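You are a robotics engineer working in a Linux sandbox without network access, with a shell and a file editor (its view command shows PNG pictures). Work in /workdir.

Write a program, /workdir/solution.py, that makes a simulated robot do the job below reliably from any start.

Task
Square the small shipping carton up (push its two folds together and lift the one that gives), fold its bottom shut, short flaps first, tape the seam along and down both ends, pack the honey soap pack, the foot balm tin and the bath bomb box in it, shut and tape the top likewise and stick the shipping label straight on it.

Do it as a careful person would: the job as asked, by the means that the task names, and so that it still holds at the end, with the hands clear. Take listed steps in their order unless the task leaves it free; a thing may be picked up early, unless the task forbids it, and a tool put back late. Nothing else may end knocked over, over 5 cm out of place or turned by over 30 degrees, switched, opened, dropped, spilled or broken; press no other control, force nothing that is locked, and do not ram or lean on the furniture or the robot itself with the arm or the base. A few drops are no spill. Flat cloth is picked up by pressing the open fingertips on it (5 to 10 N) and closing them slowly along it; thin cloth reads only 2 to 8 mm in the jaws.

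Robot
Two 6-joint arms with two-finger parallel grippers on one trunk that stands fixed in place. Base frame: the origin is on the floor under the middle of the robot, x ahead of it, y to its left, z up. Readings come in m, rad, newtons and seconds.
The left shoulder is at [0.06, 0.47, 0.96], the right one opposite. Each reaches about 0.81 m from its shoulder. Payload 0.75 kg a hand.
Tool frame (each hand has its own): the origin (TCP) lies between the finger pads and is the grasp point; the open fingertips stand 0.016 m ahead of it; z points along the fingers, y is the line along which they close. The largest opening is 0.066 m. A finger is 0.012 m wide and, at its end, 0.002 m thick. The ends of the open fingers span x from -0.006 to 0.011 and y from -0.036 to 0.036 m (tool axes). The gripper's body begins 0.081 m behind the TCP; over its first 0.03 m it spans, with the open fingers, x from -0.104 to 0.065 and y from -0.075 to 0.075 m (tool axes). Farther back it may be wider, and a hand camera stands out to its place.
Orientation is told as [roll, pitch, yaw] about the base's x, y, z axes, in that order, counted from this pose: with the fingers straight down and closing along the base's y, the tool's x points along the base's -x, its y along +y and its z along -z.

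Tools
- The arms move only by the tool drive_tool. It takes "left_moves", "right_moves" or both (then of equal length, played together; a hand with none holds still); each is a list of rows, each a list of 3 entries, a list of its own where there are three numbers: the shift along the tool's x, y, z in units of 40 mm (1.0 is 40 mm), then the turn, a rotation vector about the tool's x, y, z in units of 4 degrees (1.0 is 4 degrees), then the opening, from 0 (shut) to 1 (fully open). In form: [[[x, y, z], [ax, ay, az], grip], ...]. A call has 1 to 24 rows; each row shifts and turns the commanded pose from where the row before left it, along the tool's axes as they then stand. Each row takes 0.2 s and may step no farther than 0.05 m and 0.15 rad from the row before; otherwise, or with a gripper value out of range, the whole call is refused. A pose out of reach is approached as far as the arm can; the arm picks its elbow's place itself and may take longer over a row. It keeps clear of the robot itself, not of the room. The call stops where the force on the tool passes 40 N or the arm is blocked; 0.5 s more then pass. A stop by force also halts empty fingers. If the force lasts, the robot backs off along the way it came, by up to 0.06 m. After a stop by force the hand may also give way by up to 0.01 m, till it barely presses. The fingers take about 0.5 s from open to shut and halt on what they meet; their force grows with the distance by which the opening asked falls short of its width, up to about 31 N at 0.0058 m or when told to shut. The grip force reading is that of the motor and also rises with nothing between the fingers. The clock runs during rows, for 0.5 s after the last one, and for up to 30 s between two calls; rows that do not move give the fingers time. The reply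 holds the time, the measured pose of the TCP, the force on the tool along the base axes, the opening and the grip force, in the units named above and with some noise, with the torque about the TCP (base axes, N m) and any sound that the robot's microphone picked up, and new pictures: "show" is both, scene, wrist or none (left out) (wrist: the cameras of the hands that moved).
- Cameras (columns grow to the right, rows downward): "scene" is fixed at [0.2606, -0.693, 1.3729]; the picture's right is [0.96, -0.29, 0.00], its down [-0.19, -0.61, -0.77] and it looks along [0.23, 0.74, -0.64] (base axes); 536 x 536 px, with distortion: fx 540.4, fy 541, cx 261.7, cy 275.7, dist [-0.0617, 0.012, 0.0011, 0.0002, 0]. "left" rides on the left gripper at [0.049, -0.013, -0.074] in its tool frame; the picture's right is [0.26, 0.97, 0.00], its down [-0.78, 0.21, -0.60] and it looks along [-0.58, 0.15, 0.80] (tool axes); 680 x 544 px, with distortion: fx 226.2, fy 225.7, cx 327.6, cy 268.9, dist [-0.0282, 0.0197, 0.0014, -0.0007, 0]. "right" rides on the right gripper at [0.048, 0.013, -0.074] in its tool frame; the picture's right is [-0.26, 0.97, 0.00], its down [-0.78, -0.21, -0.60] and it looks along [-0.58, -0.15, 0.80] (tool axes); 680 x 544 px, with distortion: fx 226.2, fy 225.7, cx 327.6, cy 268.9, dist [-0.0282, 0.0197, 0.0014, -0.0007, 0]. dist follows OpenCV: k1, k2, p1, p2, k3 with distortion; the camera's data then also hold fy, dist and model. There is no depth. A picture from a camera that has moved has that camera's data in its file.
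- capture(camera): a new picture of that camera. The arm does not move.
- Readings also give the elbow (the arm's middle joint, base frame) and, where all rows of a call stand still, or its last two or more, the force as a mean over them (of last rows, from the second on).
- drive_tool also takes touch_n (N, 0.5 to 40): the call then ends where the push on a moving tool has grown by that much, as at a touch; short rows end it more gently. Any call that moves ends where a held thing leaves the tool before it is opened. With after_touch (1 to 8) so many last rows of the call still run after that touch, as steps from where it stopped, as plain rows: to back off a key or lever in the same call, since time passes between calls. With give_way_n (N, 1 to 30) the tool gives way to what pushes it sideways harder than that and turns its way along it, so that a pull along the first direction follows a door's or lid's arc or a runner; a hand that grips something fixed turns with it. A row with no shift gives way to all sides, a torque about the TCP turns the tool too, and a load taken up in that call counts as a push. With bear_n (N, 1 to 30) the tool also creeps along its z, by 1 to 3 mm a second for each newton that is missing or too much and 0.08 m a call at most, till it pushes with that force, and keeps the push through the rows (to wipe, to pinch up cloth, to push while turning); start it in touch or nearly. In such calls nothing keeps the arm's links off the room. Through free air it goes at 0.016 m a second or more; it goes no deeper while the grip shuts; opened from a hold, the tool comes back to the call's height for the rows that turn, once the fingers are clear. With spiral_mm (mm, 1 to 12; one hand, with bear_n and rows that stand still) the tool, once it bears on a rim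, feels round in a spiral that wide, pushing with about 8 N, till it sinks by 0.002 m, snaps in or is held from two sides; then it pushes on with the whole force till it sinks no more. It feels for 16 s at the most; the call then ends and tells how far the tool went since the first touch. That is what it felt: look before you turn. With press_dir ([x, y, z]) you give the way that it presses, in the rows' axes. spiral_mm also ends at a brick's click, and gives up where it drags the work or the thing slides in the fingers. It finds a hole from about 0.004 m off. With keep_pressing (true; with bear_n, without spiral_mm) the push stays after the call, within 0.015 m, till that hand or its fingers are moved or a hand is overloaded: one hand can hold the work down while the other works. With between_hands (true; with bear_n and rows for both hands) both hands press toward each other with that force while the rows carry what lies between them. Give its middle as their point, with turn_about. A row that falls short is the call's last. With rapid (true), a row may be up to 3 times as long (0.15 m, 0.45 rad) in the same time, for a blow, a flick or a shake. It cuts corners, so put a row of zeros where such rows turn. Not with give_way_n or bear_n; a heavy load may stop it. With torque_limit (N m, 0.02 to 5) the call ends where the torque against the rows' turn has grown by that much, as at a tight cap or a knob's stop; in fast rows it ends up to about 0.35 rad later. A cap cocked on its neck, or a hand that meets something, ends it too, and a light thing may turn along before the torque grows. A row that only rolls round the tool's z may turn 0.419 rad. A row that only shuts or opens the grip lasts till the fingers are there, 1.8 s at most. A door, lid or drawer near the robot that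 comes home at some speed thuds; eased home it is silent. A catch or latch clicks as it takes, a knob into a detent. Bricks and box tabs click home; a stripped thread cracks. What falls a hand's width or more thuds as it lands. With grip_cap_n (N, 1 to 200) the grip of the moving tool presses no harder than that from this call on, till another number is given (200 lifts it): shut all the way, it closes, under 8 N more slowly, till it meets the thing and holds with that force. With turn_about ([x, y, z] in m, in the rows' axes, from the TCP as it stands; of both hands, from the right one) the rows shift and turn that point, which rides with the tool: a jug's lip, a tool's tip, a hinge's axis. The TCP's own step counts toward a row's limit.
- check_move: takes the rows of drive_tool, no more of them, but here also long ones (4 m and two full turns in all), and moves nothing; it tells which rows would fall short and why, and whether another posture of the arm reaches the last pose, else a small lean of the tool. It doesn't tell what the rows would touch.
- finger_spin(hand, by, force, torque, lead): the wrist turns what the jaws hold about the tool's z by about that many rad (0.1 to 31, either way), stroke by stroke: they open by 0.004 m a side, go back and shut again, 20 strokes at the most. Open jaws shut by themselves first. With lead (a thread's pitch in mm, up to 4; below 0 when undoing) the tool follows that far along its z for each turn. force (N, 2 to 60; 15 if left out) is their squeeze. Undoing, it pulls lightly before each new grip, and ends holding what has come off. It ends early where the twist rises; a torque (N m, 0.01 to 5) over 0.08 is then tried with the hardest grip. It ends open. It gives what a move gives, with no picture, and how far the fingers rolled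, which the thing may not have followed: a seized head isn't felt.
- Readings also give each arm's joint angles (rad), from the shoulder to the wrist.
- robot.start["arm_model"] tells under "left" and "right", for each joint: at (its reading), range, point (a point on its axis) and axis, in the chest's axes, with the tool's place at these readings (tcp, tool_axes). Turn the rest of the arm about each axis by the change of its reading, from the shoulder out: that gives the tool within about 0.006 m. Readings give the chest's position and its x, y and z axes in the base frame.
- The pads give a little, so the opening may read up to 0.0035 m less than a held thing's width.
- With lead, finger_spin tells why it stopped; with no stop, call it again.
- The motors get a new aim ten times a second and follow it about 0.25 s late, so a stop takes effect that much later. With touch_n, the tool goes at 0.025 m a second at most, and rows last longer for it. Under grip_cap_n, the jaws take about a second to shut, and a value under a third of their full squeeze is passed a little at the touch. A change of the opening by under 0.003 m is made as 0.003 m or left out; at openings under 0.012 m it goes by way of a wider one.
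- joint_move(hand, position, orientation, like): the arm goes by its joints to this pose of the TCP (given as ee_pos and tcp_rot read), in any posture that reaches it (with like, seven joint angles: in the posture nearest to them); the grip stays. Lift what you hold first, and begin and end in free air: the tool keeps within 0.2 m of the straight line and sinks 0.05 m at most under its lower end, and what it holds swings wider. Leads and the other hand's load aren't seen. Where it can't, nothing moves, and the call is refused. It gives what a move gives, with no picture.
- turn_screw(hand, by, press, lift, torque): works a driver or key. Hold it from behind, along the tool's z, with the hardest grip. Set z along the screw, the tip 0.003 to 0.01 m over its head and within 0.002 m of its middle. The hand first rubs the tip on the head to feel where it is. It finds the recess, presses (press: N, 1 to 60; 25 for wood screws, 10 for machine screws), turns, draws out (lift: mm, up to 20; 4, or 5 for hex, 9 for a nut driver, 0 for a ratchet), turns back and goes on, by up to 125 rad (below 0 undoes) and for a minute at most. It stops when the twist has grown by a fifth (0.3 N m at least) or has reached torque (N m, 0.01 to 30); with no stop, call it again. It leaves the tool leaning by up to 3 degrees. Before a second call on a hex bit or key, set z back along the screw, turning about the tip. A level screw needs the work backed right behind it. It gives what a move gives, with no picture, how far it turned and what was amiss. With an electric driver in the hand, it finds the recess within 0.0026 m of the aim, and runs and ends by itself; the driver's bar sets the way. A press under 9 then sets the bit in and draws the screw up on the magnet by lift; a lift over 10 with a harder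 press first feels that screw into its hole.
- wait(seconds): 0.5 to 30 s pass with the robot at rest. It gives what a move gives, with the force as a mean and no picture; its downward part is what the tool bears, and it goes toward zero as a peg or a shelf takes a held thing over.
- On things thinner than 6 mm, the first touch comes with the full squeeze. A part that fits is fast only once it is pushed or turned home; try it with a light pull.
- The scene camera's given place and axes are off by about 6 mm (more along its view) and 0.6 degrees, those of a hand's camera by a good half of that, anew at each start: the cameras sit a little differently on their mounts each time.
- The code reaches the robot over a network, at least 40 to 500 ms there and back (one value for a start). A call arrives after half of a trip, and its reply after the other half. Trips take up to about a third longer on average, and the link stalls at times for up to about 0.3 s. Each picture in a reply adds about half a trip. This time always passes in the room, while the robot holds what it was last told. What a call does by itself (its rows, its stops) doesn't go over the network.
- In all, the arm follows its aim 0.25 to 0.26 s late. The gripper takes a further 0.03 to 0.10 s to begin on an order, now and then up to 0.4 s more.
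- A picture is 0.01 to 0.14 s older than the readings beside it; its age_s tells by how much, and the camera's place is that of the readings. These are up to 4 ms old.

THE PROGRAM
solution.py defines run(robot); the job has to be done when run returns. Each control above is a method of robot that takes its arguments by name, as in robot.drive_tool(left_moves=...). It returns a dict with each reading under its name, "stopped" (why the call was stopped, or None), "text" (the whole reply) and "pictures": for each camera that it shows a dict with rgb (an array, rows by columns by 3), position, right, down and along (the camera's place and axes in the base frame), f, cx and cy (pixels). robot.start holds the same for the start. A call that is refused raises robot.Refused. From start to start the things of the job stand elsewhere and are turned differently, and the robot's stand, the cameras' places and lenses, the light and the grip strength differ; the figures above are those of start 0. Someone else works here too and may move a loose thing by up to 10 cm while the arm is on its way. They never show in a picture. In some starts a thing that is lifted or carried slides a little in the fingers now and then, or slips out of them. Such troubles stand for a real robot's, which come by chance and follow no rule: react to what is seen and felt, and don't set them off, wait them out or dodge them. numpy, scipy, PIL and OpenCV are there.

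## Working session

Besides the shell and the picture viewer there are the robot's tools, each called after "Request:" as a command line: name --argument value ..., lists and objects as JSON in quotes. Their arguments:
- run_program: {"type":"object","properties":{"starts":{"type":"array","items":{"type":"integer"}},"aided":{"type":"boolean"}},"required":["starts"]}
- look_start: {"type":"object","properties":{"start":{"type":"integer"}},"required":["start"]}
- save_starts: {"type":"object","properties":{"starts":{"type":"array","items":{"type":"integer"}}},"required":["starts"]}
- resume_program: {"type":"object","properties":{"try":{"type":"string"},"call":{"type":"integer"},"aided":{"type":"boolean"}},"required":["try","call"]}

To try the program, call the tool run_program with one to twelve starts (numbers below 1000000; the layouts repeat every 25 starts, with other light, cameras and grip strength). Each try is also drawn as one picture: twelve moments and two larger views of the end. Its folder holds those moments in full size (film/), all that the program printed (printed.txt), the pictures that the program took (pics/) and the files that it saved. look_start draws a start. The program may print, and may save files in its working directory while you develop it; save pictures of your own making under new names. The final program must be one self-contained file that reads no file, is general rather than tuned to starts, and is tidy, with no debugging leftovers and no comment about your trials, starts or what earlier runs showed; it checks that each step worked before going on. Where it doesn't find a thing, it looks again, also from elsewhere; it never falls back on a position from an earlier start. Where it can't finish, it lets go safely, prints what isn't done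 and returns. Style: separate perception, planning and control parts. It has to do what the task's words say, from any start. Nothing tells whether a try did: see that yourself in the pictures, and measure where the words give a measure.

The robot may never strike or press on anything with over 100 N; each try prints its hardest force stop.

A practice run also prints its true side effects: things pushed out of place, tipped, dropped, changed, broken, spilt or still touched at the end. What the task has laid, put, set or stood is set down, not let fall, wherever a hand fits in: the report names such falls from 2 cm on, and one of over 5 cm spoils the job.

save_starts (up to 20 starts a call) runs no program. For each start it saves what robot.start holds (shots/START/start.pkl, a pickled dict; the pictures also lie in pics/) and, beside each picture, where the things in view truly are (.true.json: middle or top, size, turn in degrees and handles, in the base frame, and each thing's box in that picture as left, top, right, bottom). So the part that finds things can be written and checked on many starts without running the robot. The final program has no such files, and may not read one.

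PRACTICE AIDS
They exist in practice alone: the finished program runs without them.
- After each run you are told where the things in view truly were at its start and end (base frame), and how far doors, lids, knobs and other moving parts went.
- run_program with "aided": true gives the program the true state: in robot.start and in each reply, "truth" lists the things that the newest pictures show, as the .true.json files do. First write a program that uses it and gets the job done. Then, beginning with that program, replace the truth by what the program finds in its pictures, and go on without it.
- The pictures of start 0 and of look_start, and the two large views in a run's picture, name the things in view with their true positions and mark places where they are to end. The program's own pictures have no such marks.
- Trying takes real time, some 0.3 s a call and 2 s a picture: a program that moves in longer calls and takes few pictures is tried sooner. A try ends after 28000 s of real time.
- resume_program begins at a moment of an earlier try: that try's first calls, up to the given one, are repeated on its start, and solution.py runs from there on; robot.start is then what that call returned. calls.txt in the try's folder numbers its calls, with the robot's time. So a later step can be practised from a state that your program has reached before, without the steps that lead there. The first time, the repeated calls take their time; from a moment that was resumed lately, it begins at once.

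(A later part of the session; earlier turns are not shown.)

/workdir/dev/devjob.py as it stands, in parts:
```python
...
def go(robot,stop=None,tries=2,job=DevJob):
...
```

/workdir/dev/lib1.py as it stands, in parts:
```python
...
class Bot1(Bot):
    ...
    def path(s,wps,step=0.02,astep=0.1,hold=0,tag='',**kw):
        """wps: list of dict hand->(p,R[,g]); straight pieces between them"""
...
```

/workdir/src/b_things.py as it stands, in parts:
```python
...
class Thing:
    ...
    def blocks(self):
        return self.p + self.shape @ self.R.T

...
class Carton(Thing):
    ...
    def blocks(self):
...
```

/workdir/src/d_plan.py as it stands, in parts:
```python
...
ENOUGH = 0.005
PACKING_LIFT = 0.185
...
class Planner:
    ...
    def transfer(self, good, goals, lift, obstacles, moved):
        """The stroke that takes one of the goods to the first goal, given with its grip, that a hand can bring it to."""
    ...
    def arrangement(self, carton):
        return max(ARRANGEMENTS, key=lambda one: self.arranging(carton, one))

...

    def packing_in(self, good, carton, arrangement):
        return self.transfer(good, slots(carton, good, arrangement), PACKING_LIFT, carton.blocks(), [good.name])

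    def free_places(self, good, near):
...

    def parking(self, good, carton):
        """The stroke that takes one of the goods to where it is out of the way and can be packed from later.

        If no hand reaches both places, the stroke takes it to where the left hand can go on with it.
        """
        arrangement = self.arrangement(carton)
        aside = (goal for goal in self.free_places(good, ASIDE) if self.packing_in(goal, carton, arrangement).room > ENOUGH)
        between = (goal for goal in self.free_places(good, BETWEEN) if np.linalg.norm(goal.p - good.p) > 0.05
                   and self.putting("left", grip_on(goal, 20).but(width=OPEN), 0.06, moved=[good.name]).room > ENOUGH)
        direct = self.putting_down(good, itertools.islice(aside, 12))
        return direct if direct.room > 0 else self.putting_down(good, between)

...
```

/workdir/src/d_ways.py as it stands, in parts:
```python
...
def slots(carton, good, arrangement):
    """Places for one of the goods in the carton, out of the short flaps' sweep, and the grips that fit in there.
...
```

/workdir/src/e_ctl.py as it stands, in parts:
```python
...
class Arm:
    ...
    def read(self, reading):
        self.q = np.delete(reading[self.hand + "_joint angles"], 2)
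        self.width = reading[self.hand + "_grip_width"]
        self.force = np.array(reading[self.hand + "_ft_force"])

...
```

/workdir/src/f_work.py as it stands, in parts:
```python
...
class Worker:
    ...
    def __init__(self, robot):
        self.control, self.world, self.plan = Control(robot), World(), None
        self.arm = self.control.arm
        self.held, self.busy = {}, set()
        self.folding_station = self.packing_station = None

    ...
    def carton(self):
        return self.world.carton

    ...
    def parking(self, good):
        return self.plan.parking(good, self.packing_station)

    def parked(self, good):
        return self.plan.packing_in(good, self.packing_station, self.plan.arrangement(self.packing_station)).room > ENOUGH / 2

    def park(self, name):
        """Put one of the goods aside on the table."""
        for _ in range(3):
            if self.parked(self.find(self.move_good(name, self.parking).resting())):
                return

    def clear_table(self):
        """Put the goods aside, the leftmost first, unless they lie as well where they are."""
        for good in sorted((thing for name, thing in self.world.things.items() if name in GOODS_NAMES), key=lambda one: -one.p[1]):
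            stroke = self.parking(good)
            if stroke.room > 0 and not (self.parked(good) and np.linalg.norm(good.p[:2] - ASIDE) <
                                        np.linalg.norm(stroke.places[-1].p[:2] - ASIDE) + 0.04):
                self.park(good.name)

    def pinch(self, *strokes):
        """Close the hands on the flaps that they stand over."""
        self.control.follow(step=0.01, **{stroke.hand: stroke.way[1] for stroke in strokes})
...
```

```bash
cd /workdir && sed -n 270,303p src/d_plan.py; cat src/c_see.py
```

```text
        ends = spot_of(carton), spot_of(goal)
        shifts = itertools.product(np.arange(-0.12, 0.07, 0.03), np.arange(-0.12, 0.13, 0.04), range(-60, 61, 20))
        vias = (carton.placed(spot, spot[2]) for spot in sorted((np.mean(ends, 0) + shift for shift in shifts),
                                                                key=lambda one: sum(apart(one, end) ** 2 for end in ends)))
        for via in itertools.islice((via for via in vias if self.footing(via) > 0), 60):
            first = mover(carton, via)
            if first.room > ENOUGH / 2 and mover(via, goal).room > ENOUGH / 2:
                return first
        return direct

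    def shaping(self, shapes, left, right):
        """Both hands pinch opposite flaps and take the carton through these shapes."""
        return self.both(shaping_ways(shapes, left), shaping_ways(shapes, right), shapes)

    def truing(self, carton):
        return self.shaping([carton, carton.bent(0, 90 + 2 * np.sign(90 - carton.fold)).centred(carton.middle)], NEAR, FAR)

    def splaying(self, carton):
        start = carton.flap([LEFT, RIGHT])
        return self.shaping([carton.folded([LEFT, RIGHT], start + f * (-75 - start)) for f in steps(0, 1, 0.2)], LEFT, RIGHT)

    def turning(self, carton):
        """Both hands squeeze the carton and turn it over."""
        return best(self.both(*(corner_ways(places, hand, (20,), TURNING_AXIS, 12) for hand in HANDS), places)
                    for places in (turning_places(carton, sense) for sense in (1, -1)))

    def standing_up(self, carton, station):
        """The stroke that stands the lying carton up, at its station or else somewhere near."""
        nearby = (station.placed(carton.middle + (x, y, 0), carton.azimuth + yaw)
                  for yaw, x, y in itertools.product((30, 60, 0, -30), (0, -0.05), (0.05, 0, -0.05)))
        goals = [goal for goal in (station, *nearby) if self.footing(goal) > 0]
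        return self.lugging(carton, *goals, lift=0.025, flip=-np.pi / 2 * X)

    def squaring(self, carton, station):
from b_things import *

# ======================================================================
# Perception: things and cameras fitted to outlines in the pictures
# ======================================================================

# Hue of each material as (log R/G, log G/B), counted from that of the table top.
HUES = {"table": (0.0, 0.0), "card": (0.34, 0.2), "yellow": (0.36, 0.88), "purple": (0.36, -0.53),
        "grey": (0.14, -0.09), "blue": (-0.27, -0.5), "tape": (0.62, 0.6), "floor": (0.24, 0.0),
        "green": (-0.2, 0.11)}

# How far a thing may be from where it is expected: shift (m), turn and a carton's angles (rad).
ON_TABLE = np.array([0.1, 0.1, 0.0003, 0.1 * DEG, 0.1 * DEG, 40 * DEG])
IN_HAND = np.array([0.01, 0.01, 0.01, 8 * DEG, 8 * DEG, 8 * DEG])
PIXEL_NOISE = 2.0
SURE = 0.6
CERTAIN = 0.75


def sample(image, pixels):
    return cv2.remap(image, pixels[..., 0].astype(np.float32), pixels[..., 1].astype(np.float32),
                     cv2.INTER_LINEAR, borderMode=cv2.BORDER_REPLICATE)


def disc(radius):
    return cv2.getStructuringElement(cv2.MORPH_ELLIPSE, (2 * radius + 1, 2 * radius + 1))


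class View:
    """A picture with its camera and the material of each pixel; q are the joint readings of its arm."""

    def __init__(self, camera, picture, q=None, table_hue=None):
        self.camera, self.q = camera, q
        u, _, v = np.linalg.svd(np.array([picture["right"], picture["down"], picture["along"]]).T)
        self.position, self.R = self.told = np.array(picture["position"], float), u @ v
        self.focal = np.array([picture["f"], picture.get("fy", picture["f"])])
        self.middle = np.array([picture["cx"], picture["cy"]])
        self.lens = np.array(picture.get("dist", np.zeros(5)), float)
        self.logs = np.log(cv2.GaussianBlur(np.asarray(picture["rgb"], np.float32), (0, 0), 0.8) + 4)
        hue, light = self.logs[..., :2] - self.logs[..., 1:], self.logs.mean(2)
        green = (hue[..., 0] < -0.01) & (hue[..., 1] > hue[..., 0] + 0.16) & (light > np.log(55))
        plain = green.sum() > 500
        self.table_hue = np.median(hue[green], 0) if table_hue is None and plain else table_hue
        self.hue = hue = hue - (0 if self.table_hue is None else self.table_hue)
        light = light - (np.median(light[green]) if plain else np.log(120))
        nearest = np.argmin([2 * (hue[..., 0] - a) ** 2 + (hue[..., 1] - b) ** 2 for a, b in HUES.values()], 0)
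        self.masks = {name: nearest == k for k, name in enumerate(HUES)}
        pale = self.masks["grey"] | self.masks["floor"]
        self.dark = (light < -0.55) & (pale | (light < -1.2))
        self.masks["white"] = pale & (light > 0.05)
        self.hidden = self.dark.astype(np.float32)
        self.bodies = {}

    def body(self, colours):
        """How much each pixel belongs to a thing of these colours."""
        if colours not in self.bodies:
            mask = (np.any([self.masks[c] for c in colours], 0) & ~self.dark).astype(np.uint8)
            if "white" in colours:
                mask = cv2.morphologyEx(mask, cv2.MORPH_CLOSE, disc(3))
            elif len(colours) == 1 and colours != ("table",):
                full = np.array(HUES[colours[0]])
                mask |= cv2.dilate(mask, disc(3)) & (self.hue @ full > 0.45 * full @ full)
            self.bodies[colours] = cv2.GaussianBlur(mask.astype(np.float32), (0, 0), 0.8)
        return self.bodies[colours]

    def project(self, points):
        local = (points - self.position) @ self.R
        depth = np.maximum(local[..., 2], 0.01)
        x, y = local[..., 0] / depth, local[..., 1] / depth
        k1, k2, p1, p2, k3 = self.lens
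        r2 = np.minimum(x * x + y * y, 4.0)
        gain = 1 + r2 * (k1 + r2 * (k2 + r2 * k3))
        bent = np.stack([x * gain + 2 * p1 * x * y + p2 * (r2 + 2 * x * x),
                         y * gain + 2 * p2 * x * y + p1 * (r2 + 2 * y * y)], -1)
        return bent * self.focal + self.middle

    def on_level(self, pixel, height):
        flat = cv2.undistortPoints(((pixel - self.middle) / self.focal).reshape(1, 1, 2), np.eye(3), self.lens)
        ray = self.R @ np.append(flat, 1)
        return self.position + ray * (height - self.position[2]) / min(ray[2], -1e-3)

    def inside(self, pixels, margin=3):
        return ((pixels > margin) & (pixels < np.array(self.dark.shape[::-1]) - 1 - margin)).all(-1)

    def shadow_of(self, blocks):
        """The pixels that blocks cover."""
        cover = np.zeros(self.dark.shape, np.uint8)
        steps = np.linspace(0, 1, 4)[:, None, None, None]
        points = (blocks[:, BLOCK_EDGES[:, 0]] * (1 - steps) + blocks[:, BLOCK_EDGES[:, 1]] * steps).swapaxes(0, 1)
        ahead = (points - self.position) @ self.R[:, 2] > 0.01
        for pixels, front in zip(np.round(np.clip(self.project(points), -2000, 2000) * 16).astype(np.int32), ahead):
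            if front.sum() > 2:
                cv2.fillConvexPoly(cover, cv2.convexHull(pixels[front]), 1, shift=4)
        return cover


class Outline:
    """Points on the outline of a group of blocks in one view."""

    def __init__(self, view, blocks, spacing=0.008):
        self.view = view
        first, last = blocks[:, BLOCK_EDGES[:, 0]], blocks[:, BLOCK_EDGES[:, 1]]
        counts = (np.linalg.norm(last - first, axis=-1) / spacing).astype(int)
        planes = np.cross(first - view.position, last - view.position)
        sides = np.einsum("bej,bcj->bec", planes, blocks - view.position)
        which, edge = np.nonzero(((sides.min(2) > -1e-10) | (sides.max(2) < 1e-10)) & (counts > 0))
        n = counts[which, edge]
        self.share = ((np.arange(n.sum()) - np.repeat(n.cumsum() - n, n) + 0.5) / np.repeat(n, n))[:, None]
        self.which, self.ends = np.repeat(which, n), BLOCK_EDGES[np.repeat(edge, n)]
        points = self.points(blocks)
        self.pixels = view.project(points)
        along = view.project(points + 0.002 * np.repeat((last - first)[which, edge], n, 0)) - self.pixels
        away = np.repeat((-planes * np.sign(sides.sum(2))[..., None])[which, edge], n, 0)
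        outward = view.project(points + 0.001 * away / (np.linalg.norm(away, axis=1, keepdims=True) + 1e-12))
        self.normal = along[:, ::-1] * (1, -1) / (np.linalg.norm(along, axis=1, keepdims=True) + 1e-12)
        self.normal *= np.sign(((outward - self.pixels) * self.normal).sum(1))[:, None]
        self.keep(view.inside(self.pixels) & ((points - view.position) @ view.R[:, 2] > 0.02))
        if len(self.pixels):
            self.keep(sample(view.shadow_of(blocks), self.beside([2.0, 4.5])).max(1) == 0)

    def points(self, blocks):
        first, last = (blocks[..., self.which, end, :] for end in self.ends.T)
        return first * (1 - self.share) + last * self.share

    def beside(self, offsets):
        return self.pixels[:, None] + np.asarray(offsets)[:, None] * self.normal[:, None]

    def keep(self, chosen):
        for name in ("share", "which", "ends", "pixels", "normal"):
            setattr(self, name, getattr(self, name)[chosen])

    def match(self, colours, reach):
        """Move the points to the nearest edge of a body of these colours, and drop those without one."""
        if not len(self.pixels):
            return
        offsets = np.arange(-reach - 4, reach + 5)
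        pixels = self.beside(offsets)
        blind = np.maximum(sample(self.view.hidden, pixels) * (colours != LABEL.colours), ~self.view.inside(pixels, 1))
        windows = np.lib.stride_tricks.sliding_window_view(sample(self.view.body(colours), pixels), 9, 1)
        contrast = windows @ np.array([0, 1, 1, 0.5, 0, -0.5, -1, -1, 0]) / 2.5
        contrast *= np.lib.stride_tricks.sliding_window_view(blind, 9, 1)[..., 6:].min(2) < 0.5
        index = np.arange(len(pixels))
        best = (contrast * (1 - 0.5 * np.abs(offsets[4:-4]) / (reach + 1))).argmax(1)
        self.pixels = self.pixels + (offsets[4:-4][best] + windows[index, best][:, 2:7].sum(1) - 2.5)[:, None] * self.normal
        self.keep(contrast[index, best] > 0.55)

    def miss(self, points):
        return ((self.view.project(points) - self.pixels) * self.normal).sum(-1)


class Rig:
    """How the joints, shoulders and cameras truly stand against what the robot tells of them."""

    JOINTS = np.array([1.5, 0.4, 0.4, 3.0, 2.0, 3.0]) * DEG
    BASE = np.array([0.006, 0.006, 0.004, 0.4 * DEG, 0.4 * DEG, 0.01 * DEG])
    MOUNT = np.array([0.004] * 3 + [0.35 * DEG] * 3)
    SPREAD = np.concatenate([JOINTS, BASE, MOUNT, JOINTS, BASE, MOUNT, 2 * MOUNT])

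    def __init__(self):
        self.errors = np.zeros(len(self.SPREAD))

    def linkage(self, hand):
        return Linkage(hand, self.errors[18 * HANDS.index(hand):][:12])

    def place(self, view):
        """Put the view's camera where it truly was, and note how each error shifts and turns it."""
        position, R = view.told
        view.shifts, view.turns = np.zeros((2, len(self.errors), 3))
        k = 36
        if view.camera in HANDS:
            k = 18 * HANDS.index(view.camera) + 12
            read = Linkage(view.camera).forward(view.q)
            points, lines, true_p, true_R = self.linkage(view.camera).chain(view.q)
            position, R = true_p + true_R @ read.R.T @ (position - read.p), true_R @ read.R.T @ R
            view.shifts[k - 12:k - 6], view.turns[k - 12:k - 6] = np.cross(lines, position - points), lines
            view.shifts[k - 6:k - 3] = view.turns[k - 3:k] = np.eye(3)
            view.shifts[k - 3:k] = np.cross(np.eye(3), position - points[0])
        view.position, view.R = position + R @ self.errors[k:k + 3], R @ turn(self.errors[k + 3:k + 6])
        view.shifts[k:k + 3] = view.turns[k + 3:k + 6] = R.T
        return view


def refine(things, spreads, views, reaches, rig=None):
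    """Things moved onto their outlines; with a rig, that is corrected along with them."""
    starts = np.cumsum([0] + [len(spread) for spread in spreads])
    firmness = np.concatenate(list(spreads) + ([rig.SPREAD] if rig else [])) ** -2.0
    total = np.concatenate([np.zeros(starts[-1])] + ([rig.errors] if rig else []))
    for reach in reaches:
        slopes, misses = [np.zeros((0, len(total)))], [np.zeros(0)]
        for thing, first, last in zip(things, starts, starts[1:]):
            blocks = thing.blocks()
            changes = np.array([thing.moved(step).blocks() - blocks for step in 1e-4 * np.eye(last - first)]) / 1e-4
            for view in views:
                outline = Outline(view, blocks)
                outline.match(thing.colours, reach)
                points = outline.points(blocks)
                misses.append(outline.miss(points))
                rise = (outline.miss(points + 1e-4 * np.eye(3)[:, None]) - misses[-1]).T / 1e-4
                slopes.append(np.zeros((len(points), len(total))))
                slopes[-1][:, first:last] = (outline.points(changes) * rise).sum(2).T
                if rig:
                    slopes[-1][:, starts[-1]:] = -rise @ view.shifts.T - np.cross(points - view.position, rise) @ view.turns.T
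        slopes, misses, step = np.concatenate(slopes), np.concatenate(misses), np.zeros(len(total))
        noise = max(PIXEL_NOISE, reach / 2)
        for _ in range(5):
            weighted = slopes.T / (1 + ((misses + slopes @ step) / (0.3 * reach)) ** 2) / noise ** 2
            step = -np.linalg.solve(weighted @ slopes + np.diag(firmness), weighted @ misses + firmness * total)
        total += step
        things = [thing.moved(step[first:last]) for thing, first, last in zip(things, starts, starts[1:])]
        if rig:
            rig.errors = total[starts[-1]:].copy()
            for view in views:
                rig.place(view)
    return things


def agreement(thing, views):
    """The share of the thing's visible outline that the pictures bear out."""
    blocks, found, wanted = thing.blocks(), 0, 0
    for view in views:
        outline = Outline(view, blocks)
        if len(outline.pixels):
            if thing.colours != LABEL.colours:
                outline.keep(sample(view.hidden, outline.beside([-3.0, 0.0, 3.0])).max(1) < 0.5)
            wanted += len(outline.pixels)
            outline.match(thing.colours, 3)
            found += (np.abs(outline.miss(outline.points(blocks))) < 2.5).sum()
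    return found / (wanted + 5)


def sightings(thing, views):
    """Places over the table where a patch of the thing's colours has about the thing's size."""
    places = []
    for view in views:
        mask = cv2.morphologyEx((view.body(thing.colours) > 0.5).astype(np.uint8), cv2.MORPH_OPEN, disc(2))
        _, _, stats, centres = cv2.connectedComponentsWithStats(mask)
        for area, centre in zip(stats[1:, 4], centres[1:]):
            place = view.on_level(centre, thing.blocks()[..., 2].mean())
            if area > 60 and 0.15 < place[0] < 0.85 and abs(place[1]) < 0.8:
                ratio = area / max(1, view.shadow_of(thing.centred(place).blocks()).sum())
                if 0.3 < ratio < 2.5:
                    places.append((abs(np.log(ratio)), place))
    distinct = []
    for _, place in sorted(places, key=lambda one: one[0] - sum(np.linalg.norm(one[1] - p) < 0.03 for _, p in places)):
        if all(np.linalg.norm(place - other) > 0.03 for other in distinct):
            distinct.append(place)
    return distinct[:6]


def overlap(thing, views):
    """How much of the thing falls on its colours in the pictures."""
    blocks = thing.blocks()
    points = (0.75 * blocks + 0.25 * blocks.mean(1, keepdims=True)).reshape(1, -1, 3)
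    return sum(sample(view.body(thing.colours), pixels)[view.inside(pixels)].sum()
               for view in views for pixels in [view.project(points)])


def best_fit(guesses, spread, views):
    """The guess that fits the pictures best, refined, and its agreement with them."""
    guesses = sorted(guesses, key=lambda guess: -overlap(guess, views))[:8]
    rough = [refine([guess], [spread], views, (24, 14, 8))[0] for guess in guesses]
    if not rough:
        return None, 0.0
    if len(rough) > 1:
        rough.sort(key=lambda thing: -agreement(thing, views))
    thing = refine(rough[:1], [spread], views, (10, 6, 4, 3))[0]
    return thing, agreement(thing, views)


def guesses_for(thing, views):
    """The thing, resting as it does, at each of its sightings and turned every way."""
    if thing.name == GUN.name:
        roll, _ = best_fit(guesses_for(ROLL.at(thing.p), views), ON_TABLE, views)
        return [thing.at(roll.p - R @ ROLL_IN_GUN, R) for R in map(about_z, np.arange(0, 360, 10) * DEG) if roll]
    middle = thing.blocks().mean((0, 1)) - thing.middle
    return [thing.centred(place - Q @ middle, Q @ thing.R) for place in sightings(thing, views)
            for Q in [about_z(a * DEG) for a in range(0, max(thing.symmetry, 1), 15)]]


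def spread_of(thing):
    """How far a thing may be from where it is expected. A flap that is shut or bears the carton stays as it is."""
    if not isinstance(thing, Carton):
        return ON_TABLE
    flaps = np.where(thing.angles[1:] > 80, 1.0, [10.0] * 4 + [2.0] * 4) if thing.R[2, 2] > 0.9 else np.ones(8)
    return np.concatenate([ON_TABLE, np.append(0.3 if thing.angles[1:].max() > 80 else 10.0, flaps) * DEG])


def search(thing, views):
    """The thing wherever on the table the pictures show it, or None."""
    found, share = best_fit(guesses_for(thing, views), spread_of(thing), views)
    return found if share > SURE else None


def locate(guesses, views):
    """A thing in the state that fits the pictures best, at its expected place or else elsewhere; or None."""
    found, share = max((best_fit([guess], spread_of(guess), views) for guess in guesses), key=lambda fit: fit[1])
    if share > CERTAIN:
        return found
    found, share = max([(found, share)] + [best_fit(guesses_for(guess, views), spread_of(guess), views) for guess in guesses],
                       key=lambda fit: fit[1])
    return found if share > SURE else None


def confirm(thing, views):
    """The thing corrected by pictures from close by, or None if it is no longer there."""
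    found = refine([thing], [spread_of(thing) / 25], views, (14, 9, 5, 3))[0]
    return found if agreement(found, views) > SURE and np.linalg.norm(found.middle - thing.middle) < 0.012 else None


def gun_in_view(gun, hand, views):
    """The gun in the tool axes of the hand that holds it, corrected by the pictures."""
    found = refine([gun.carried(ORIGIN, hand)], [IN_HAND], views, (20, 14, 8, 5, 3))[0]
    if agreement(found, views) < SURE / 2:
        raise Failed("the tape gun does not hang from the hand as it should")
    return found.carried(hand, ORIGIN)


def seen_on_table(views, cells, colour):
    """For each view and each place of the table's plane, whether it is seen in that colour."""
    seen = []
    for view in views:
        pixels = view.project(cells)
        ahead = view.inside(pixels) & ((cells - view.position) @ view.R[:, 2] > 0.05)
        seen.append(ahead & (sample((view.masks[colour] & ~view.dark).astype(np.float32), pixels) > 0.9))
    return np.array(seen)


def largest_patch(mask):
    _, labels, stats, _ = cv2.connectedComponentsWithStats(cv2.morphologyEx(mask.astype(np.uint8), cv2.MORPH_OPEN, disc(1)))
    if len(stats) < 2:
        raise Failed("the table is not in sight")
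    return labels == 1 + stats[1:, 4].argmax()


def map_table(views):
    """The table's outline as half planes, and the leaflet that stands at its back."""
    cells = np.stack(np.meshgrid(np.arange(0.1, 1.0, 0.01), np.arange(-1.0, 0.8, 0.01), [TABLE]), -1)[:, :, 0]
    table = seen_on_table(views, cells, "table")
    outward = np.array([((view.position[0] > cells[..., 0]) | (cells[..., 0] > 0.38))
                        & ((view.position[1] < cells[..., 1]) | (cells[..., 1] < 0.2)) for view in views])
    top = largest_patch((table & outward).any(0) & (table.sum(0) > 1))
    edges = ConvexHull(cells[top][:, :2]).equations
    within = (cells[..., :2] @ edges[:, :2].T + edges[:, 2]).max(-1) < 0
    hidden = cells[largest_patch(within & (seen_on_table(views, cells, "white").sum(0) > 2 + 3 * table.sum(0)))]
    foot = hidden[hidden[:, 0] < hidden[:, 0].min() + 0.08]
    guess = LEAFLET.at([foot[:, 0].mean() + 0.03, foot[:, 1].mean(), TABLE])
    return edges, refine([guess], [ON_TABLE / (2, 2, 1, 1, 1, 4)], views, (24, 14, 8, 5))[0]


class World:
    """What is known of the cameras and arms, the table, and the things on it."""

    def __init__(self):
        self.rig, self.hues = Rig(), {}
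        self.edges = self.leaflet = self.feeder = None
        self.things = {}

    def view(self, camera, picture, q):
        view = View(camera, picture, q, self.hues.get(camera))
        self.hues[camera] = view.table_hue
        return self.rig.place(view)

    def survey(self, views):
        """Correct the rig by the things in sight and find them all; the names of those that are not found."""
        kinds = [Carton().lying(np.zeros(3), -90), SOAP.resting(), BOMB.resting(), LABEL.resting(LABEL_LEVEL)]
        marks = [search(kind, [view for view in views if view.camera == "scene"]) or search(kind, views) for kind in kinds]
        marks = [mark for mark in marks if mark]
        marks = refine(marks, [spread_of(mark) for mark in marks], views, (30, 24, 18, 12, 8, 5, 3, 3), self.rig)
        self.things = {mark.name: mark for mark in marks if agreement(mark, views) > SURE}
        for kind in kinds + [TIN.resting(), GUN.resting()]:
            self.things[kind.name] = self.things.get(kind.name) or search(kind, views)
        missing = [name for name, thing in self.things.items() if thing is None]
        if not missing:
            self.edges, self.leaflet = map_table(views)
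            self.things["carton"] = self.carton.lying(self.carton.middle, wrap(self.carton.azimuth + 90, 180) - 90)
            self.take_label(self.things[LABEL.name])
        return missing

    def take_label(self, label):
        self.things[LABEL.name] = label = label.at(label.p, about_z(wrap(azimuth_of(label.R[:, 0]), 180) * DEG))
        self.feeder = FEEDER.at(label.p, label.R)

    @property
    def carton(self):
        return self.things["carton"]

    def margin(self, points):
        """How far points lie within the table's edges, at the least."""
        return -(points.reshape(-1, 3)[:, :2] @ self.edges[:, :2].T + self.edges[:, 2]).max()
```

```bash
cd /workdir && cat dev/devjob.py dev/dry.py dev/mock.py dev/st.py dev/tr.py dev/worlds.py dev/top.py dev/why.py solution.py
```

```text
"""the real Job with logging against the truth, checkpoints and a stop"""
import sys,os,glob,pickle,time,traceback,warnings; warnings.filterwarnings('ignore')
sys.path.insert(0,'/workdir/dev')
from tr import truth
import f_work,g_job,c_see,e_ctl
from g_job import *
_log=open('log.txt','a',buffering=1)
def log(*a): print(*a,file=_log)
def mm(v): return '['+' '.join('%.0f'%x for x in np.atleast_1d(v)*1e3)+']'
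def ints(v): return '['+' '.join('%.0f'%x for x in np.atleast_1d(v))+']'
class Spy:
    def __init__(s,robot): s.robot=robot; s.start=robot.start; s.Refused=robot.Refused; s.n=0; s.time=robot.start['time']; s.truth={}; s.last=robot.start
    def __getattr__(s,name):
        def call(**k):
            r=getattr(s.robot,name)(**k); s.n+=1
            if 'time' in r: s.time=r['time']; s.last=r
            if name=='capture': s.truth.update(truth(r.get('truth')))
            else: s.truth={}
            if r.get('heard'): log('      heard',r['heard'],'#%d'%s.n)
            if r.get('stopped'): log('      STOP',r['stopped'][:90],'#%d'%s.n,*(f"{h}{mm(r[h+'_ee_pos'])} F{ints(r[h+'_ft_force'])}" for h in HANDS))
            return r
        return call
NAMES={'tape gun':'blue tape gun','label':'shipping label'}
def against(thing,T):
    if thing is None: return 'None'
    if thing.name!='carton':
        t=T.get(NAMES.get(thing.name,thing.name)); p=thing.p+(thing.R@[-.1415,.0505,0] if thing.name==GUN.name else 0)
        o=f'{thing.name[:9]} {mm(p)} {azimuth_of(thing.R[:,0]):.0f}'
        return o+(f" err{mm(p-t['centre'])} yaw {t['yaw']} tilt {t['tilt']}" if t else '')
    o=f'carton {mm(thing.middle)} az{thing.azimuth:.1f} {ints(thing.angles[:5])}'
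    C=thing.blocks().mean(1); W=[np.array(t['centre']) for k,t in T.items() if k=='C' or k.endswith(' wall')]
    if W:
        E=np.array([C[np.linalg.norm(C[:4]-w,axis=1).argmin()]-w for w in W]); o+=f' err{mm(E.mean(0))}~{np.linalg.norm(E-E.mean(0),axis=1).max()*1e3:.0f}'
        A={}
        for k,t in T.items():
            if k.endswith(' flap'):
                H=[thing.wall(i)[0]+s*HINGE_HEIGHT[i]*thing.R[:,2] for s in (1,-1) for i in range(4)]
                A[int(np.linalg.norm(np.array(H)-t['pivot'],axis=1).argmin())]=t['now']
        g=lambda r:' '.join('%.0f'%A[i] if i in A else '?' for i in r)
        o+=f" true fold {T.get('C left wall',{}).get('now','?')} [{g(range(4))}] [{g(range(4,8))}] yaw {T.get('C',{}).get('yaw','?')} tilt {T.get('C',{}).get('tilt','?')}"
    return o
class DevControl(Control):
    verbose=False
    def tell(s,tag,hands):
        o=f'    {tag} #{s.robot.n}'
        for h in hands:
            a=s.arm[h]; o+=f' {h[0].upper()}{mm(a.now.p)} lag{mm(a.lag)} a{np.linalg.norm(turn_vector(a.now.R.T@a.pose.R))/DEG:.1f} w{a.width*1e3:.1f} F{ints(a.force)}'
        log(o)
    def follow(s,step=0.02,angle=0.1,hold=0,**ways):
        super().follow(step,angle,hold,**ways); f=sys._getframe(1)
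        while f.f_code.co_name in ('follow','grip','pinch') : f=f.f_back
        if f.f_code.co_name not in ('begin','settle','press'): s.tell(f'{f.f_code.co_name}:{f.f_lineno}',ways)
    def press(s,*a,**k):
        r=super().press(*a,**k); s.tell('press '+' '.join(mm(v) for v in r.values()),k); return r
class DevJob(Job):
    def __init__(s,robot):
        f_work.Control=DevControl; super().__init__(Spy(robot)); s.spy=s.control.robot
        def wrap_(mod,name):
            real=getattr(c_see,name)
            def call(*a):
                t0=time.process_time(); r=real(*a); views=a[-1]
                shown=r.carried(ORIGIN,a[1]) if name=='gun_in_view' else r
                log(f'  {name} #{s.spy.n} t{s.spy.time:.0f}',against(shown,s.spy.truth),'' if r is None else f'agree {agreement(shown,views):.2f}',f'{time.process_time()-t0:.0f}s')
                if r is None: log('     expected',against(a[0][0] if name=='locate' else a[0],s.spy.truth))
                with open('looks.pkl','ab') as f: pickle.dump((name,s.spy.n,a[:-1],[(v.camera,v.q,v.call,v.table_hue) for v in views],s.world.rig.errors,dict(s.spy.truth),r),f)
                return r
            setattr(mod,name,call)
        wrap_(f_work,'locate'); wrap_(f_work,'confirm'); wrap_(g_job,'gun_in_view')
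    def look(s,*cameras):
        views=super().look(*cameras)
        for k,v in enumerate(views): v.call=s.spy.n-len(views)+1+k
        return views
    def survey(s):
        super().survey(); T=truth(s.spy.start.get('truth'))
        for t in s.world.things.values(): log('  ',against(t,T))
        log('   edge %.2f leaflet'%-s.world.margin(np.array([0.0,-0.1,0])),mm(s.world.leaflet.p),'offsets',(s.world.rig.errors[[*range(6),*range(18,24)]]/DEG).round(1),'seal',mm(s.folding_station.middle[:2]),round(s.folding_station.azimuth),'pack',mm(s.packing_station.middle[:2]),round(s.packing_station.azimuth))
    def ready(s,name,planning):
        k=super().ready(name,planning); log(f'  ready for {sys._getframe(1).f_code.co_name} #{s.spy.n} {k.hand} room {k.room*1e3:.0f}',(f'to {mm(k.places[-1].middle)} {azimuth_of(k.places[-1].R[:,0]):.0f}' if k.places else '')); s.save(s.k); return k
    def find(s,*g):
        r=super().find(*g); s.save(s.k); return r
    def save(s,k):
        state={n:v for n,v in vars(s).items() if n not in ('control','spy')}
        with open('state.pkl','ab') as f: pickle.dump((s.spy.n,s.spy.time,s.spy.last['right_ee_pos'],s.spy.last['left_ee_pos'],k,state),f)
    def restore(s):
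        st=s.spy.start
        for name in sorted(glob.glob('/workdir/runs/*/state.pkl'),reverse=True):
            hit=None
            with open(name,'rb') as f:
                while True:
                    try: n,t,r,l,k,state=pickle.load(f)
                    except Exception: break
                    if -0.06<st['time']-t<8 and np.allclose(r,st['right_ee_pos'],atol=1e-3) and np.allclose(l,st['left_ee_pos'],atol=1e-3): hit=n,k,state
            if hit:
                n,k,state=hit; vars(s).update(state); s.control.arm=s.arm; s.spy.n=n; s.plan=Planner(s.world); log('restored',name,n,k); return k
        raise RuntimeError('no checkpoint')
def go(robot,stop=None,tries=2,job=DevJob):
    j=job(robot); first=j.restore() if robot.start['time']>0 else 0; words=''
    try:
        for k,(words,step) in list(enumerate(j.steps()))[first:]:
            j.k=k
            if k: j.save(k)
            if k==stop: break
            log(f'== {k} {words} #{j.spy.n} t{j.spy.time:.0f} cpu{time.process_time():.0f}')
            for attempt in range(tries):
                try:
                    if attempt: j.recover()
                    step(); break
                except Failed as e:
                    log('!! FAILED',e,' < '.join(f'{x.name}:{x.lineno}' for x in traceback.extract_tb(e.__traceback__)[:0:-1]),f'#{j.spy.n}')
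            else: print('gave up at',words); break
        log(f'== end #{j.spy.n} t{j.spy.time:.0f} cpu{time.process_time():.0f}')
    except Exception: log(traceback.format_exc()); print('crash at',words)
"""kinematic dry run of the whole job with belief as perception"""
import sys; sys.path.insert(0,'/workdir/dev')
from mock import *
from worlds import world
import f_work,g_job,traceback
from g_job import *
def f(c): return f'({c.middle[0]*100:.0f},{c.middle[1]*100:.0f}'+(f',{c.azimuth:.0f})' if c.name=='carton' else ')')
class Dry(Job):
    def look(s,*c): s.control.robot.pics+=len(c); return []
    def survey(s):
        s.rest(*HANDS); s.world=world(s.layout); s.plan=Planner(s.world); s.choose_stations()
    def check_grip(s,*a): pass
    def move_good(s,name,p): r=super().move_good(name,p); s.log.append(name[:2]+f(r)); return r
    def drag(s,k): super().drag(k); s.log.append('drag'+f(k.places[-1]))
    def lug(s,k): super().lug(k); s.log.append(('two' if k.partner else 'lug')+f(k.places[-1]))
    def clamp(s,k): super().clamp(k); s.log.append('clamp'+f(k.places[-1]))
f_work.locate=lambda g,v:g[0]; f_work.confirm=lambda t,v:t; g_job.gun_in_view=lambda g,h,v:g
def one(n):
    m=Mock(n); j=Dry(m); m.control=j.control; j.layout=n; j.log=[]; t0=time.time()
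    try:
        for words,step in j.steps():
            t1=time.time(); step(); j.log.append('|'+(f'{time.time()-t1:.0f}s' if time.time()-t1>15 else ''))
        res='OK'
    except Exception as e:
        res=f'FAIL {words}: {e} '+'<'.join(f'{x.name}:{x.lineno}' for x in traceback.extract_tb(e.__traceback__)[:0:-1])+' carton'+f(j.carton)
    pickle.dump((j.world,j.arrangement,j.folding_station,j.packing_station),open(f'/tmp/w{n}.pkl','wb'))
    print(n,res,f'cpu {time.time()-t0:.0f} sim {m.t:.0f}','S'+f(j.folding_station),'P'+f(j.packing_station),'' if 'Q' in sys.argv else ' '.join(j.log),flush=True)
if __name__=='__main__':
    import multiprocessing as mp
    mp.Pool(2).map(one,[int(a) for a in sys.argv[1:] if a.isdigit()] or range(25),1)
"""kinematic stand-in for the robot: no physics, start pictures only"""
import sys,pickle; sys.path.insert(0,'/workdir/dev')
from tr import *
from e_ctl import *
class Mock:
    class Refused(Exception): pass
    def __init__(s,start):
        s.start=pickle.load(open(f'/workdir/shots/{start%25}/start.pkl','rb')); s.t=0; s.calls=0; s.pics=0
        s.q={h:np.delete(s.start[h+'_joint angles'],2) for h in HANDS}; s.w={h:OPEN for h in HANDS}; s.L={h:Linkage(h) for h in HANDS}
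        s.cmd={h:s.L[h].forward(s.q[h]) for h in HANDS}; s.control=None
    def reply(s):
        r={'stopped':None,'text':'','time':s.t}; s.calls+=1
        for h in HANDS:
            q=s.control.arm[h].aim if s.control else s.q[h]
            r[h+'_joint angles']=np.insert(q,2,0).tolist(); r[h+'_grip_width']=s.w[h]; r[h+'_ft_force']=[0,0,0]; r[h+'_grasp_force']=0
        return r
    def drive_tool(s,**k):
        n={len(k[h+'_moves']) for h in HANDS if h+'_moves' in k}; assert len(n)==1 and 1<=min(n)<=24,n
        for h in HANDS:
            for sh,tw,g in k.get(h+'_moves',[]):
                assert np.linalg.norm(sh)*0.04<=0.05 and np.linalg.norm(tw)*4*DEG<=0.15 and 0<=g<=1
                c=s.cmd[h]; s.cmd[h]=c=Pose(c.p+c.R@np.array(sh)*0.04,c.R@turn(np.array(tw)*4*DEG)); s.w[h]=g*OPEN
                q=s.L[h].nearest(c,s.q[h])
                if q is None: print('   mock: command out of reach',h,c.p)
                else: s.q[h]=q
        s.t+=0.2*min(n)+0.8; return s.reply()
    def joint_move(s,hand,position,orientation,like):
        s.q[hand]=np.delete(like,2); s.cmd[hand]=s.L[hand].forward(s.q[hand]); s.t+=2.5; return s.reply()
    def wait(s,seconds): s.t+=seconds; return s.reply()
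    def capture(s,camera): s.pics+=1; return {'pictures':s.start['pictures']}
"""load checkpoints of a run"""
import sys; sys.path.insert(0,'/workdir/dev')
from tr import *
from g_job import *
def states(run):
    out=[]
    with open(glob.glob(f'/workdir/runs/{run}*/state.pkl')[0],'rb') as f:
        while True:
            try: out.append(pickle.load(f))
            except EOFError: return out
def state(run,call=None):
    S=states(run); return (S[-1] if call is None else [s for s in S if s[0]==call][-1])[-1]
"""truth helpers for the new src"""
import sys,pickle,json,glob,time; sys.path.insert(0,'/workdir/src'); sys.path.insert(0,'/workdir/dev')
import numpy as np
np.set_printoptions(precision=3,suppress=True,linewidth=200)
def truth(lst): return {t['name'].replace('small shipping carton','C'):t for t in lst or []}
def overlay(view,things,rgb=None,k=1):
    import cv2
    from c_see import Outline
    im=np.clip(np.exp(view.logs)-4,0,255).astype(np.uint8) if rgb is None else rgb.copy()
    im=cv2.resize(im,None,fx=k,fy=k)
    for t in things:
        for u in Outline(view,t.blocks(),0.004).pixels: cv2.circle(im,tuple(np.round((u+0.5)*k-0.5).astype(int).tolist()),0 if k<1.5 else 1,(255,0,0),-1)
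    return im
def sheet(ims,cols,w=450,path='/tmp/a.png'):
    import cv2
    from PIL import Image
    ims=[cv2.resize(i,(w,int(i.shape[0]*w/i.shape[1])),interpolation=cv2.INTER_AREA) for i in ims]; h=max(i.shape[0] for i in ims)
    W=np.zeros((h*((len(ims)+cols-1)//cols),w*cols,3),np.uint8)
    for n,i in enumerate(ims): W[h*(n//cols):h*(n//cols)+i.shape[0],w*(n%cols):w*(n%cols+1)]=i
    Image.fromarray(W).save(path)
"""approximate true worlds of the 25 layouts, for planning tests"""
import sys,os; sys.path.insert(0,'/workdir/dev')
from tr import *
from c_see import *
from layouts import layout
GUNS={0:(.593,-.473,-11),1:(.478,-.603,5),2:(.479,-.553,5),5:(.452,-.631,-1),9:(.563,-.517,-4),11:(.496,-.566,20),18:(.493,-.626,-2),22:(.411,-.633,22)}
def measure(s):
    st=pickle.load(open(f'/workdir/shots/{s}/start.pkl','rb')); T=layout(s)
    v=Rig().place(View('scene',st['pictures']['scene']))
    cells=np.stack(np.meshgrid(np.arange(0.1,1.0,0.01),np.arange(-1.0,0.8,0.01),[TABLE]),-1)[:,:,0]
    t=cv2.morphologyEx(seen_on_table([v],cells,'table')[0].astype(np.uint8),cv2.MORPH_OPEN,disc(1))>0
    P=cells[t]; edge=np.percentile(P[np.abs(P[:,1]+0.1)<0.35][:,0],0.5); left=np.percentile(P[:,1],99.7)
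    if 'leaflet' in T: c=T['leaflet']['centre']; leaf=(c[0]-0.024,c[1],T['leaflet']['yaw']+90)
    else:
        W=cells[largest_patch(seen_on_table([v],cells,'white')[0]&(cells[...,0]<edge+0.6)&(cells[...,0]>edge+0.25)&(np.abs(cells[...,1]+0.25)<0.45))]
        foot=W[W[:,0]<W[:,0].min()+0.08]
        l=refine([LEAFLET.at([foot[:,0].mean()+0.03,foot[:,1].mean(),TABLE])],[ON_TABLE/(2,2,1,1,1,4)],[v],(24,14,8,5))[0]; leaf=(l.p[0],l.p[1],azimuth_of(l.R[:,0]))
    g=T.get('blue tape gun'); gun=(g['centre'][0],g['centre'][1],g['yaw']) if g else GUNS.get(s,(edge+0.25,-0.57,0))
    i=T['C inside']; d=heading(i['yaw']); c=np.array(i['top'])+0.0445*cross(Z,d)
    return dict(edge=edge,left=left,leaf=leaf,gun=gun,carton=(c[0],c[1],i['yaw']),label=(*T['shipping label']['centre'][:2],T['shipping label']['yaw']+90),goods={k.name:(*T[k.name]['centre'][:2],T[k.name]['yaw']) for k in GOODS})
F='/workdir/dev/worlds.pkl'
if not os.path.exists(F): pickle.dump([measure(s) for s in range(25)],open(F,'wb'))
DATA=pickle.load(open(F,'rb'))
def world(s):
    m=DATA[s%25]; w=World()
    w.edges=np.array([[-1,0,m['edge']],[0,1,-m['left']],[0,-1,-0.85],[1,0,-m['edge']-0.6]])
    def at(t,v): return t.at([v[0],v[1],0],about_z(v[2]*DEG)).resting()
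    w.leaflet=at(LEAFLET,m['leaf']); c=Carton().lying(np.zeros(3),m['carton'][2]); w.things['carton']=c.at([*m['carton'][:2],c.p[2]])
    for k in GOODS: w.things[k.name]=at(k,m['goods'][k.name])
    g=at(GUN,m['gun']); w.things[GUN.name]=g.at(g.p-g.R@[-.1415,.0505,0]); w.take_label(at(LABEL,m['label']).resting(LABEL_LEVEL))
    return w
if __name__=='__main__':
    for s,m in enumerate(DATA): print(s,'edge %.2f left %.2f'%(m['edge'],m['left']),'leaf',np.round(m['leaf'],2),'label',np.round(m['label'],2),'gun',np.round(m['gun'],2))
"""top view drawings"""
import sys; sys.path.insert(0,'/workdir/dev')
from worlds import *
K=420
def px(p): return np.stack([(0.55-p[...,1])*K,(0.95-p[...,0])*K],-1)
def draw(im,blocks,col,fill=False):
    for b in blocks:
        h=cv2.convexHull(px(b).astype(np.int32))
        cv2.fillConvexPoly(im,h,col) if fill else cv2.polylines(im,[h],True,col,1)
def top(w,title='',extra=()):
    im=np.full((int(0.85*K),int(1.3*K),3),255,np.uint8)
    yy,xx=np.meshgrid(0.55-np.arange(im.shape[1])/K,0.95-np.arange(im.shape[0])/K)
    im[(np.stack([xx,yy],-1)@w.edges[:,:2].T+w.edges[:,2]).max(-1)<0]=(215,235,215)
    draw(im,TRUNK,(90,90,90),True)
    for h in HANDS: cv2.circle(im,tuple(px(SHOULDER[h]).astype(int).tolist()),int(0.6*K),(170,170,170),1)
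    draw(im,w.leaflet.blocks(),(230,200,200),True); draw(im,w.feeder.blocks(),(60,60,60),True)
    for n,t in w.things.items():
        if n=='carton': draw(im,t.blocks(),(150,100,40))
        else: draw(im,t.bulk(),{'h':(230,200,0),'b':(160,60,200),'f':(0,160,80),'l':(250,250,250),'t':(40,80,220)}[n[0]],True)
    for b,c in extra: draw(im,b,c)
    cv2.putText(im,title,(5,20),0,0.7,(0,0,0),2)
    return im
if __name__=='__main__':
    sheet([top(world(s),str(s)) for s in range(25)],5,380)
"""which constraint binds"""
import sys; sys.path.insert(0,'/workdir/dev')
from top import *
from d_plan import *
NAMES=['rail','cube','block','mount','wrist','fore']
def why(P,hand,way,near=NOTHING,held=NOTHING,tag=''):
    L=P.linkage[hand]; sl=[L.slack(p) for p in way]
    if min(sl)<0: print(tag,hand,'slack',(np.array(sl)*1e3).round()); return
    for qs in np.unwrap([L.postures(p) for p in way],axis=0).swapaxes(0,1):
        lim=np.minimum(qs-JOINT_MIN,JOINT_MAX-qs).min(0)
        if lim.min()<-0.3: print(tag,hand,'  limits q%d %.0f'%(lim.argmin()+1,lim.min()/DEG)); continue
        B=np.array([body_blocks(L,q) for q in qs]); C=np.array([[clearance(b[None],np.concatenate([near,TABLE_TOP])) for b in bb] for bb in B]); i,j=np.unravel_index(C.argmin(),C.shape)
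        A=np.concatenate([B.reshape(-1,8,3)]+[np.concatenate([finger_blocks(p),p.p+held@p.R.T]) for p in way])
        print(tag,hand,f'slack {min(sl)*1e3:.0f} leeway {leeway(qs)*1e3:.0f} (lim q{lim.argmin()+1} {lim.min()/DEG:.0f}, q5 {qs[:,4].min()/DEG:.0f}..{qs[:,4].max()/DEG:.0f} q4 {qs[:,3].min()/DEG:.0f}..{qs[:,3].max()/DEG:.0f} q6 {qs[:,5].min()/DEG:.0f}..{qs[:,5].max()/DEG:.0f}) near {C.min()*1e3:.0f} {NAMES[j]}@{i}/{len(way)} trunk {clearance(A,TRUNK)*1e3:.0f} leaflet {clearance(A,P.world.leaflet.blocks())*1e3:.0f} feeder {clearance(A,P.world.feeder.blocks())*1e3:.0f}')
def closing(P,c):
    shut=c.folded(range(4),90)
    for w in hold_ways(shut): why(P,'left',w,shut.blocks(),tag='hold')
    for w in hook_ways(c,FAR): why(P,'right',w,c.folded(FAR,170).blocks(),tag='hookF')
    for w in hook_ways(c,NEAR): why(P,'left',w,c.folded([NEAR,FAR],[170,90]).blocks(),tag='hookN')
    g=gun_in_hand(); why(P,'right',sum(tape_ways(shut,g),[]),shut.blocks(),g.bulk(),'tape')
    for w in steady_ways(shut): why(P,'left',w,shut.blocks(),tag='steady')
    for w in fork_ways(c,LEFT,0): why(P,'left',w,shut.blocks(),tag='forkL')
    for w in fork_ways(c,RIGHT,0): why(P,'right',w,shut.blocks(),tag='forkR')
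BOTTOM=Carton().bent(0,90); TOP=Carton().bent(0,90).bent([5,6,7,8],90).folded([0,1],-35)
if __name__=='__main__':
    s,x,y,az=map(float,sys.argv[1:5]); P=Planner(world(int(s)))
    closing(P,(TOP if sys.argv[5:] else BOTTOM).standing(np.array([x,y]),az))
import os,sys
os.environ['OMP_NUM_THREADS']=os.environ['OPENBLAS_NUM_THREADS']='1'
sys.path.insert(0,'/workdir/dev')
import devjob
def run(robot): devjob.go(robot,stop=6,tries=1)
```

```bash
cd /workdir && python3 - <<'EOF'
import re
p='src/d_plan.py'; s=open(p).read()
s=s.replace('''    def packing_in(self, good, carton, arrangement):
        return self.transfer(good, slots(carton, good, arrangement), PACKING_LIFT, carton.blocks(), [good.name])
''','''    def packing_in(self, good, carton, arrangement, moved=()):
        return self.transfer(good, slots(carton, good, arrangement), PACKING_LIFT, carton.blocks(), [good.name, *moved])
''')
s=s.replace('''    def parking(self, good, carton):''','''    def parking(self, good, carton, moved):''')
s=s.replace('''if self.packing_in(goal, carton, arrangement).room > ENOUGH)''','''if self.packing_in(goal, carton, arrangement, moved).room > ENOUGH)''')
open(p,'w').write(s)
p='src/f_work.py'; s=open(p).read()
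s=s.replace('''        self.held, self.busy = {}, set()
''','''        self.held, self.busy, self.unparked = {}, set(), set(GOODS_NAMES)
''')
s=s.replace('''        return self.plan.parking(good, self.packing_station)''','''        return self.plan.parking(good, self.packing_station, self.unparked)''')
s=s.replace('''        return self.plan.packing_in(good, self.packing_station, self.plan.arrangement(self.packing_station)).room > ENOUGH / 2''','''        arrangement = self.plan.arrangement(self.packing_station)
        return self.plan.packing_in(good, self.packing_station, arrangement, self.unparked).room > ENOUGH / 2''')
s=s.replace('''                self.park(good.name)

''','''                self.park(good.name)
            self.unparked.discard(good.name)

''')
open(p,'w').write(s)
EOF
export OMP_NUM_THREADS=1; time python3 dev/dry.py 2 20 3 9
```

```text
2 OK cpu 14 sim 1145 S(42,-2,-45) P(38,2,-60) | ho(49,42) ba(59,42) fo(49,32) | drag(39,-23,-100) | lug(42,-2,-45) | | lug(43,-3,-34) | | clamp(43,-3,-104) | lug(39,2,-42) two(39,2,-42) ho(35,3) fo(39,-2) lug(38,2,-60) ba(42,1) | | lug(41,-1,-33) | | clamp(41,-6,-30) | |
20 OK cpu 16 sim 1145 S(47,-2,-65) P(45,7,-60) | ho(49,40) ba(59,40) fo(39,40) | drag(48,-21,-87) | lug(47,-6,-27) | lug(47,-2,-65) | lug(49,-8,-41) | | clamp(49,-8,-111) | lug(46,-8,-26) two(46,-8,-26) lug(45,7,-60) ho(48,6) fo(40,8) ba(46,12) | | lug(47,-1,-36) | | | |
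3 FAIL stick the label on: the carton cannot be brought into reach bring:245<label:211 carton(41,3,-28) cpu 17 sim 1018 S(41,-2,-65) P(41,4,-45) | ho(49,42) fo(59,42) ba(49,32) | drag(48,-16,-80) | lug(41,-2,-65) | | lug(43,-3,-35) | | clamp(43,-3,-104) | lug(42,-2,-42) two(42,-2,-42) lug(41,4,-45) ho(36,5) fo(40,0) ba(45,5) | | lug(41,3,-28) | |
9 OK cpu 20 sim 1160 S(47,-2,-46) P(43,5,-63) | ho(49,40) ba(59,40) fo(39,40) | drag(40,-17,-90) | lug(47,-2,-46) | | lug(48,-8,-40) | | clamp(48,-8,-109) | lug(44,-6,-69) lug(46,-4,-28) two(46,-4,-28) lug(43,5,-63) ho(46,4) fo(38,7) ba(44,9) | | lug(46,-3,-34) | | clamp(46,-15,-17) | |
real	0m36.707s
user	1m6.980s
sys	0m0.180s
```

```bash
cd /workdir && cat > solution.py <<'EOF'
import os,sys
os.environ['OMP_NUM_THREADS']=os.environ['OPENBLAS_NUM_THREADS']='1'
sys.path.insert(0,'/workdir/dev')
import devjob
def run(robot): devjob.go(robot,stop=7,tries=1)
EOF
python3 - <<'EOF'
p='/workdir/dev/devjob.py'; s=open(p).read()
s=s.replace('''            if 'time' in r: s.time=r['time']; s.last=r
''','''            if 'time' in r: s.time=r['time']; s.last=r
            if s.time-s.start['time']>LIMIT: raise RuntimeError('dev time limit')
''')
s=s.replace('''class Spy:''','''LIMIT=2400
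class Spy:''')
s=s.replace('''def go(robot,stop=None,tries=2,job=DevJob):
''','''def go(robot,stop=None,tries=2,job=DevJob,limit=2400):
    global LIMIT; LIMIT=limit
''')
open(p,'w').write(s)
EOF
sed -i 's/tries=1)/tries=1,limit=800)/' solution.py; export OMP_NUM_THREADS=1; nohup nice -n 15 python3 dev/dry.py > /tmp/dry.txt 2>&1 &
```

```text
(no output)
```

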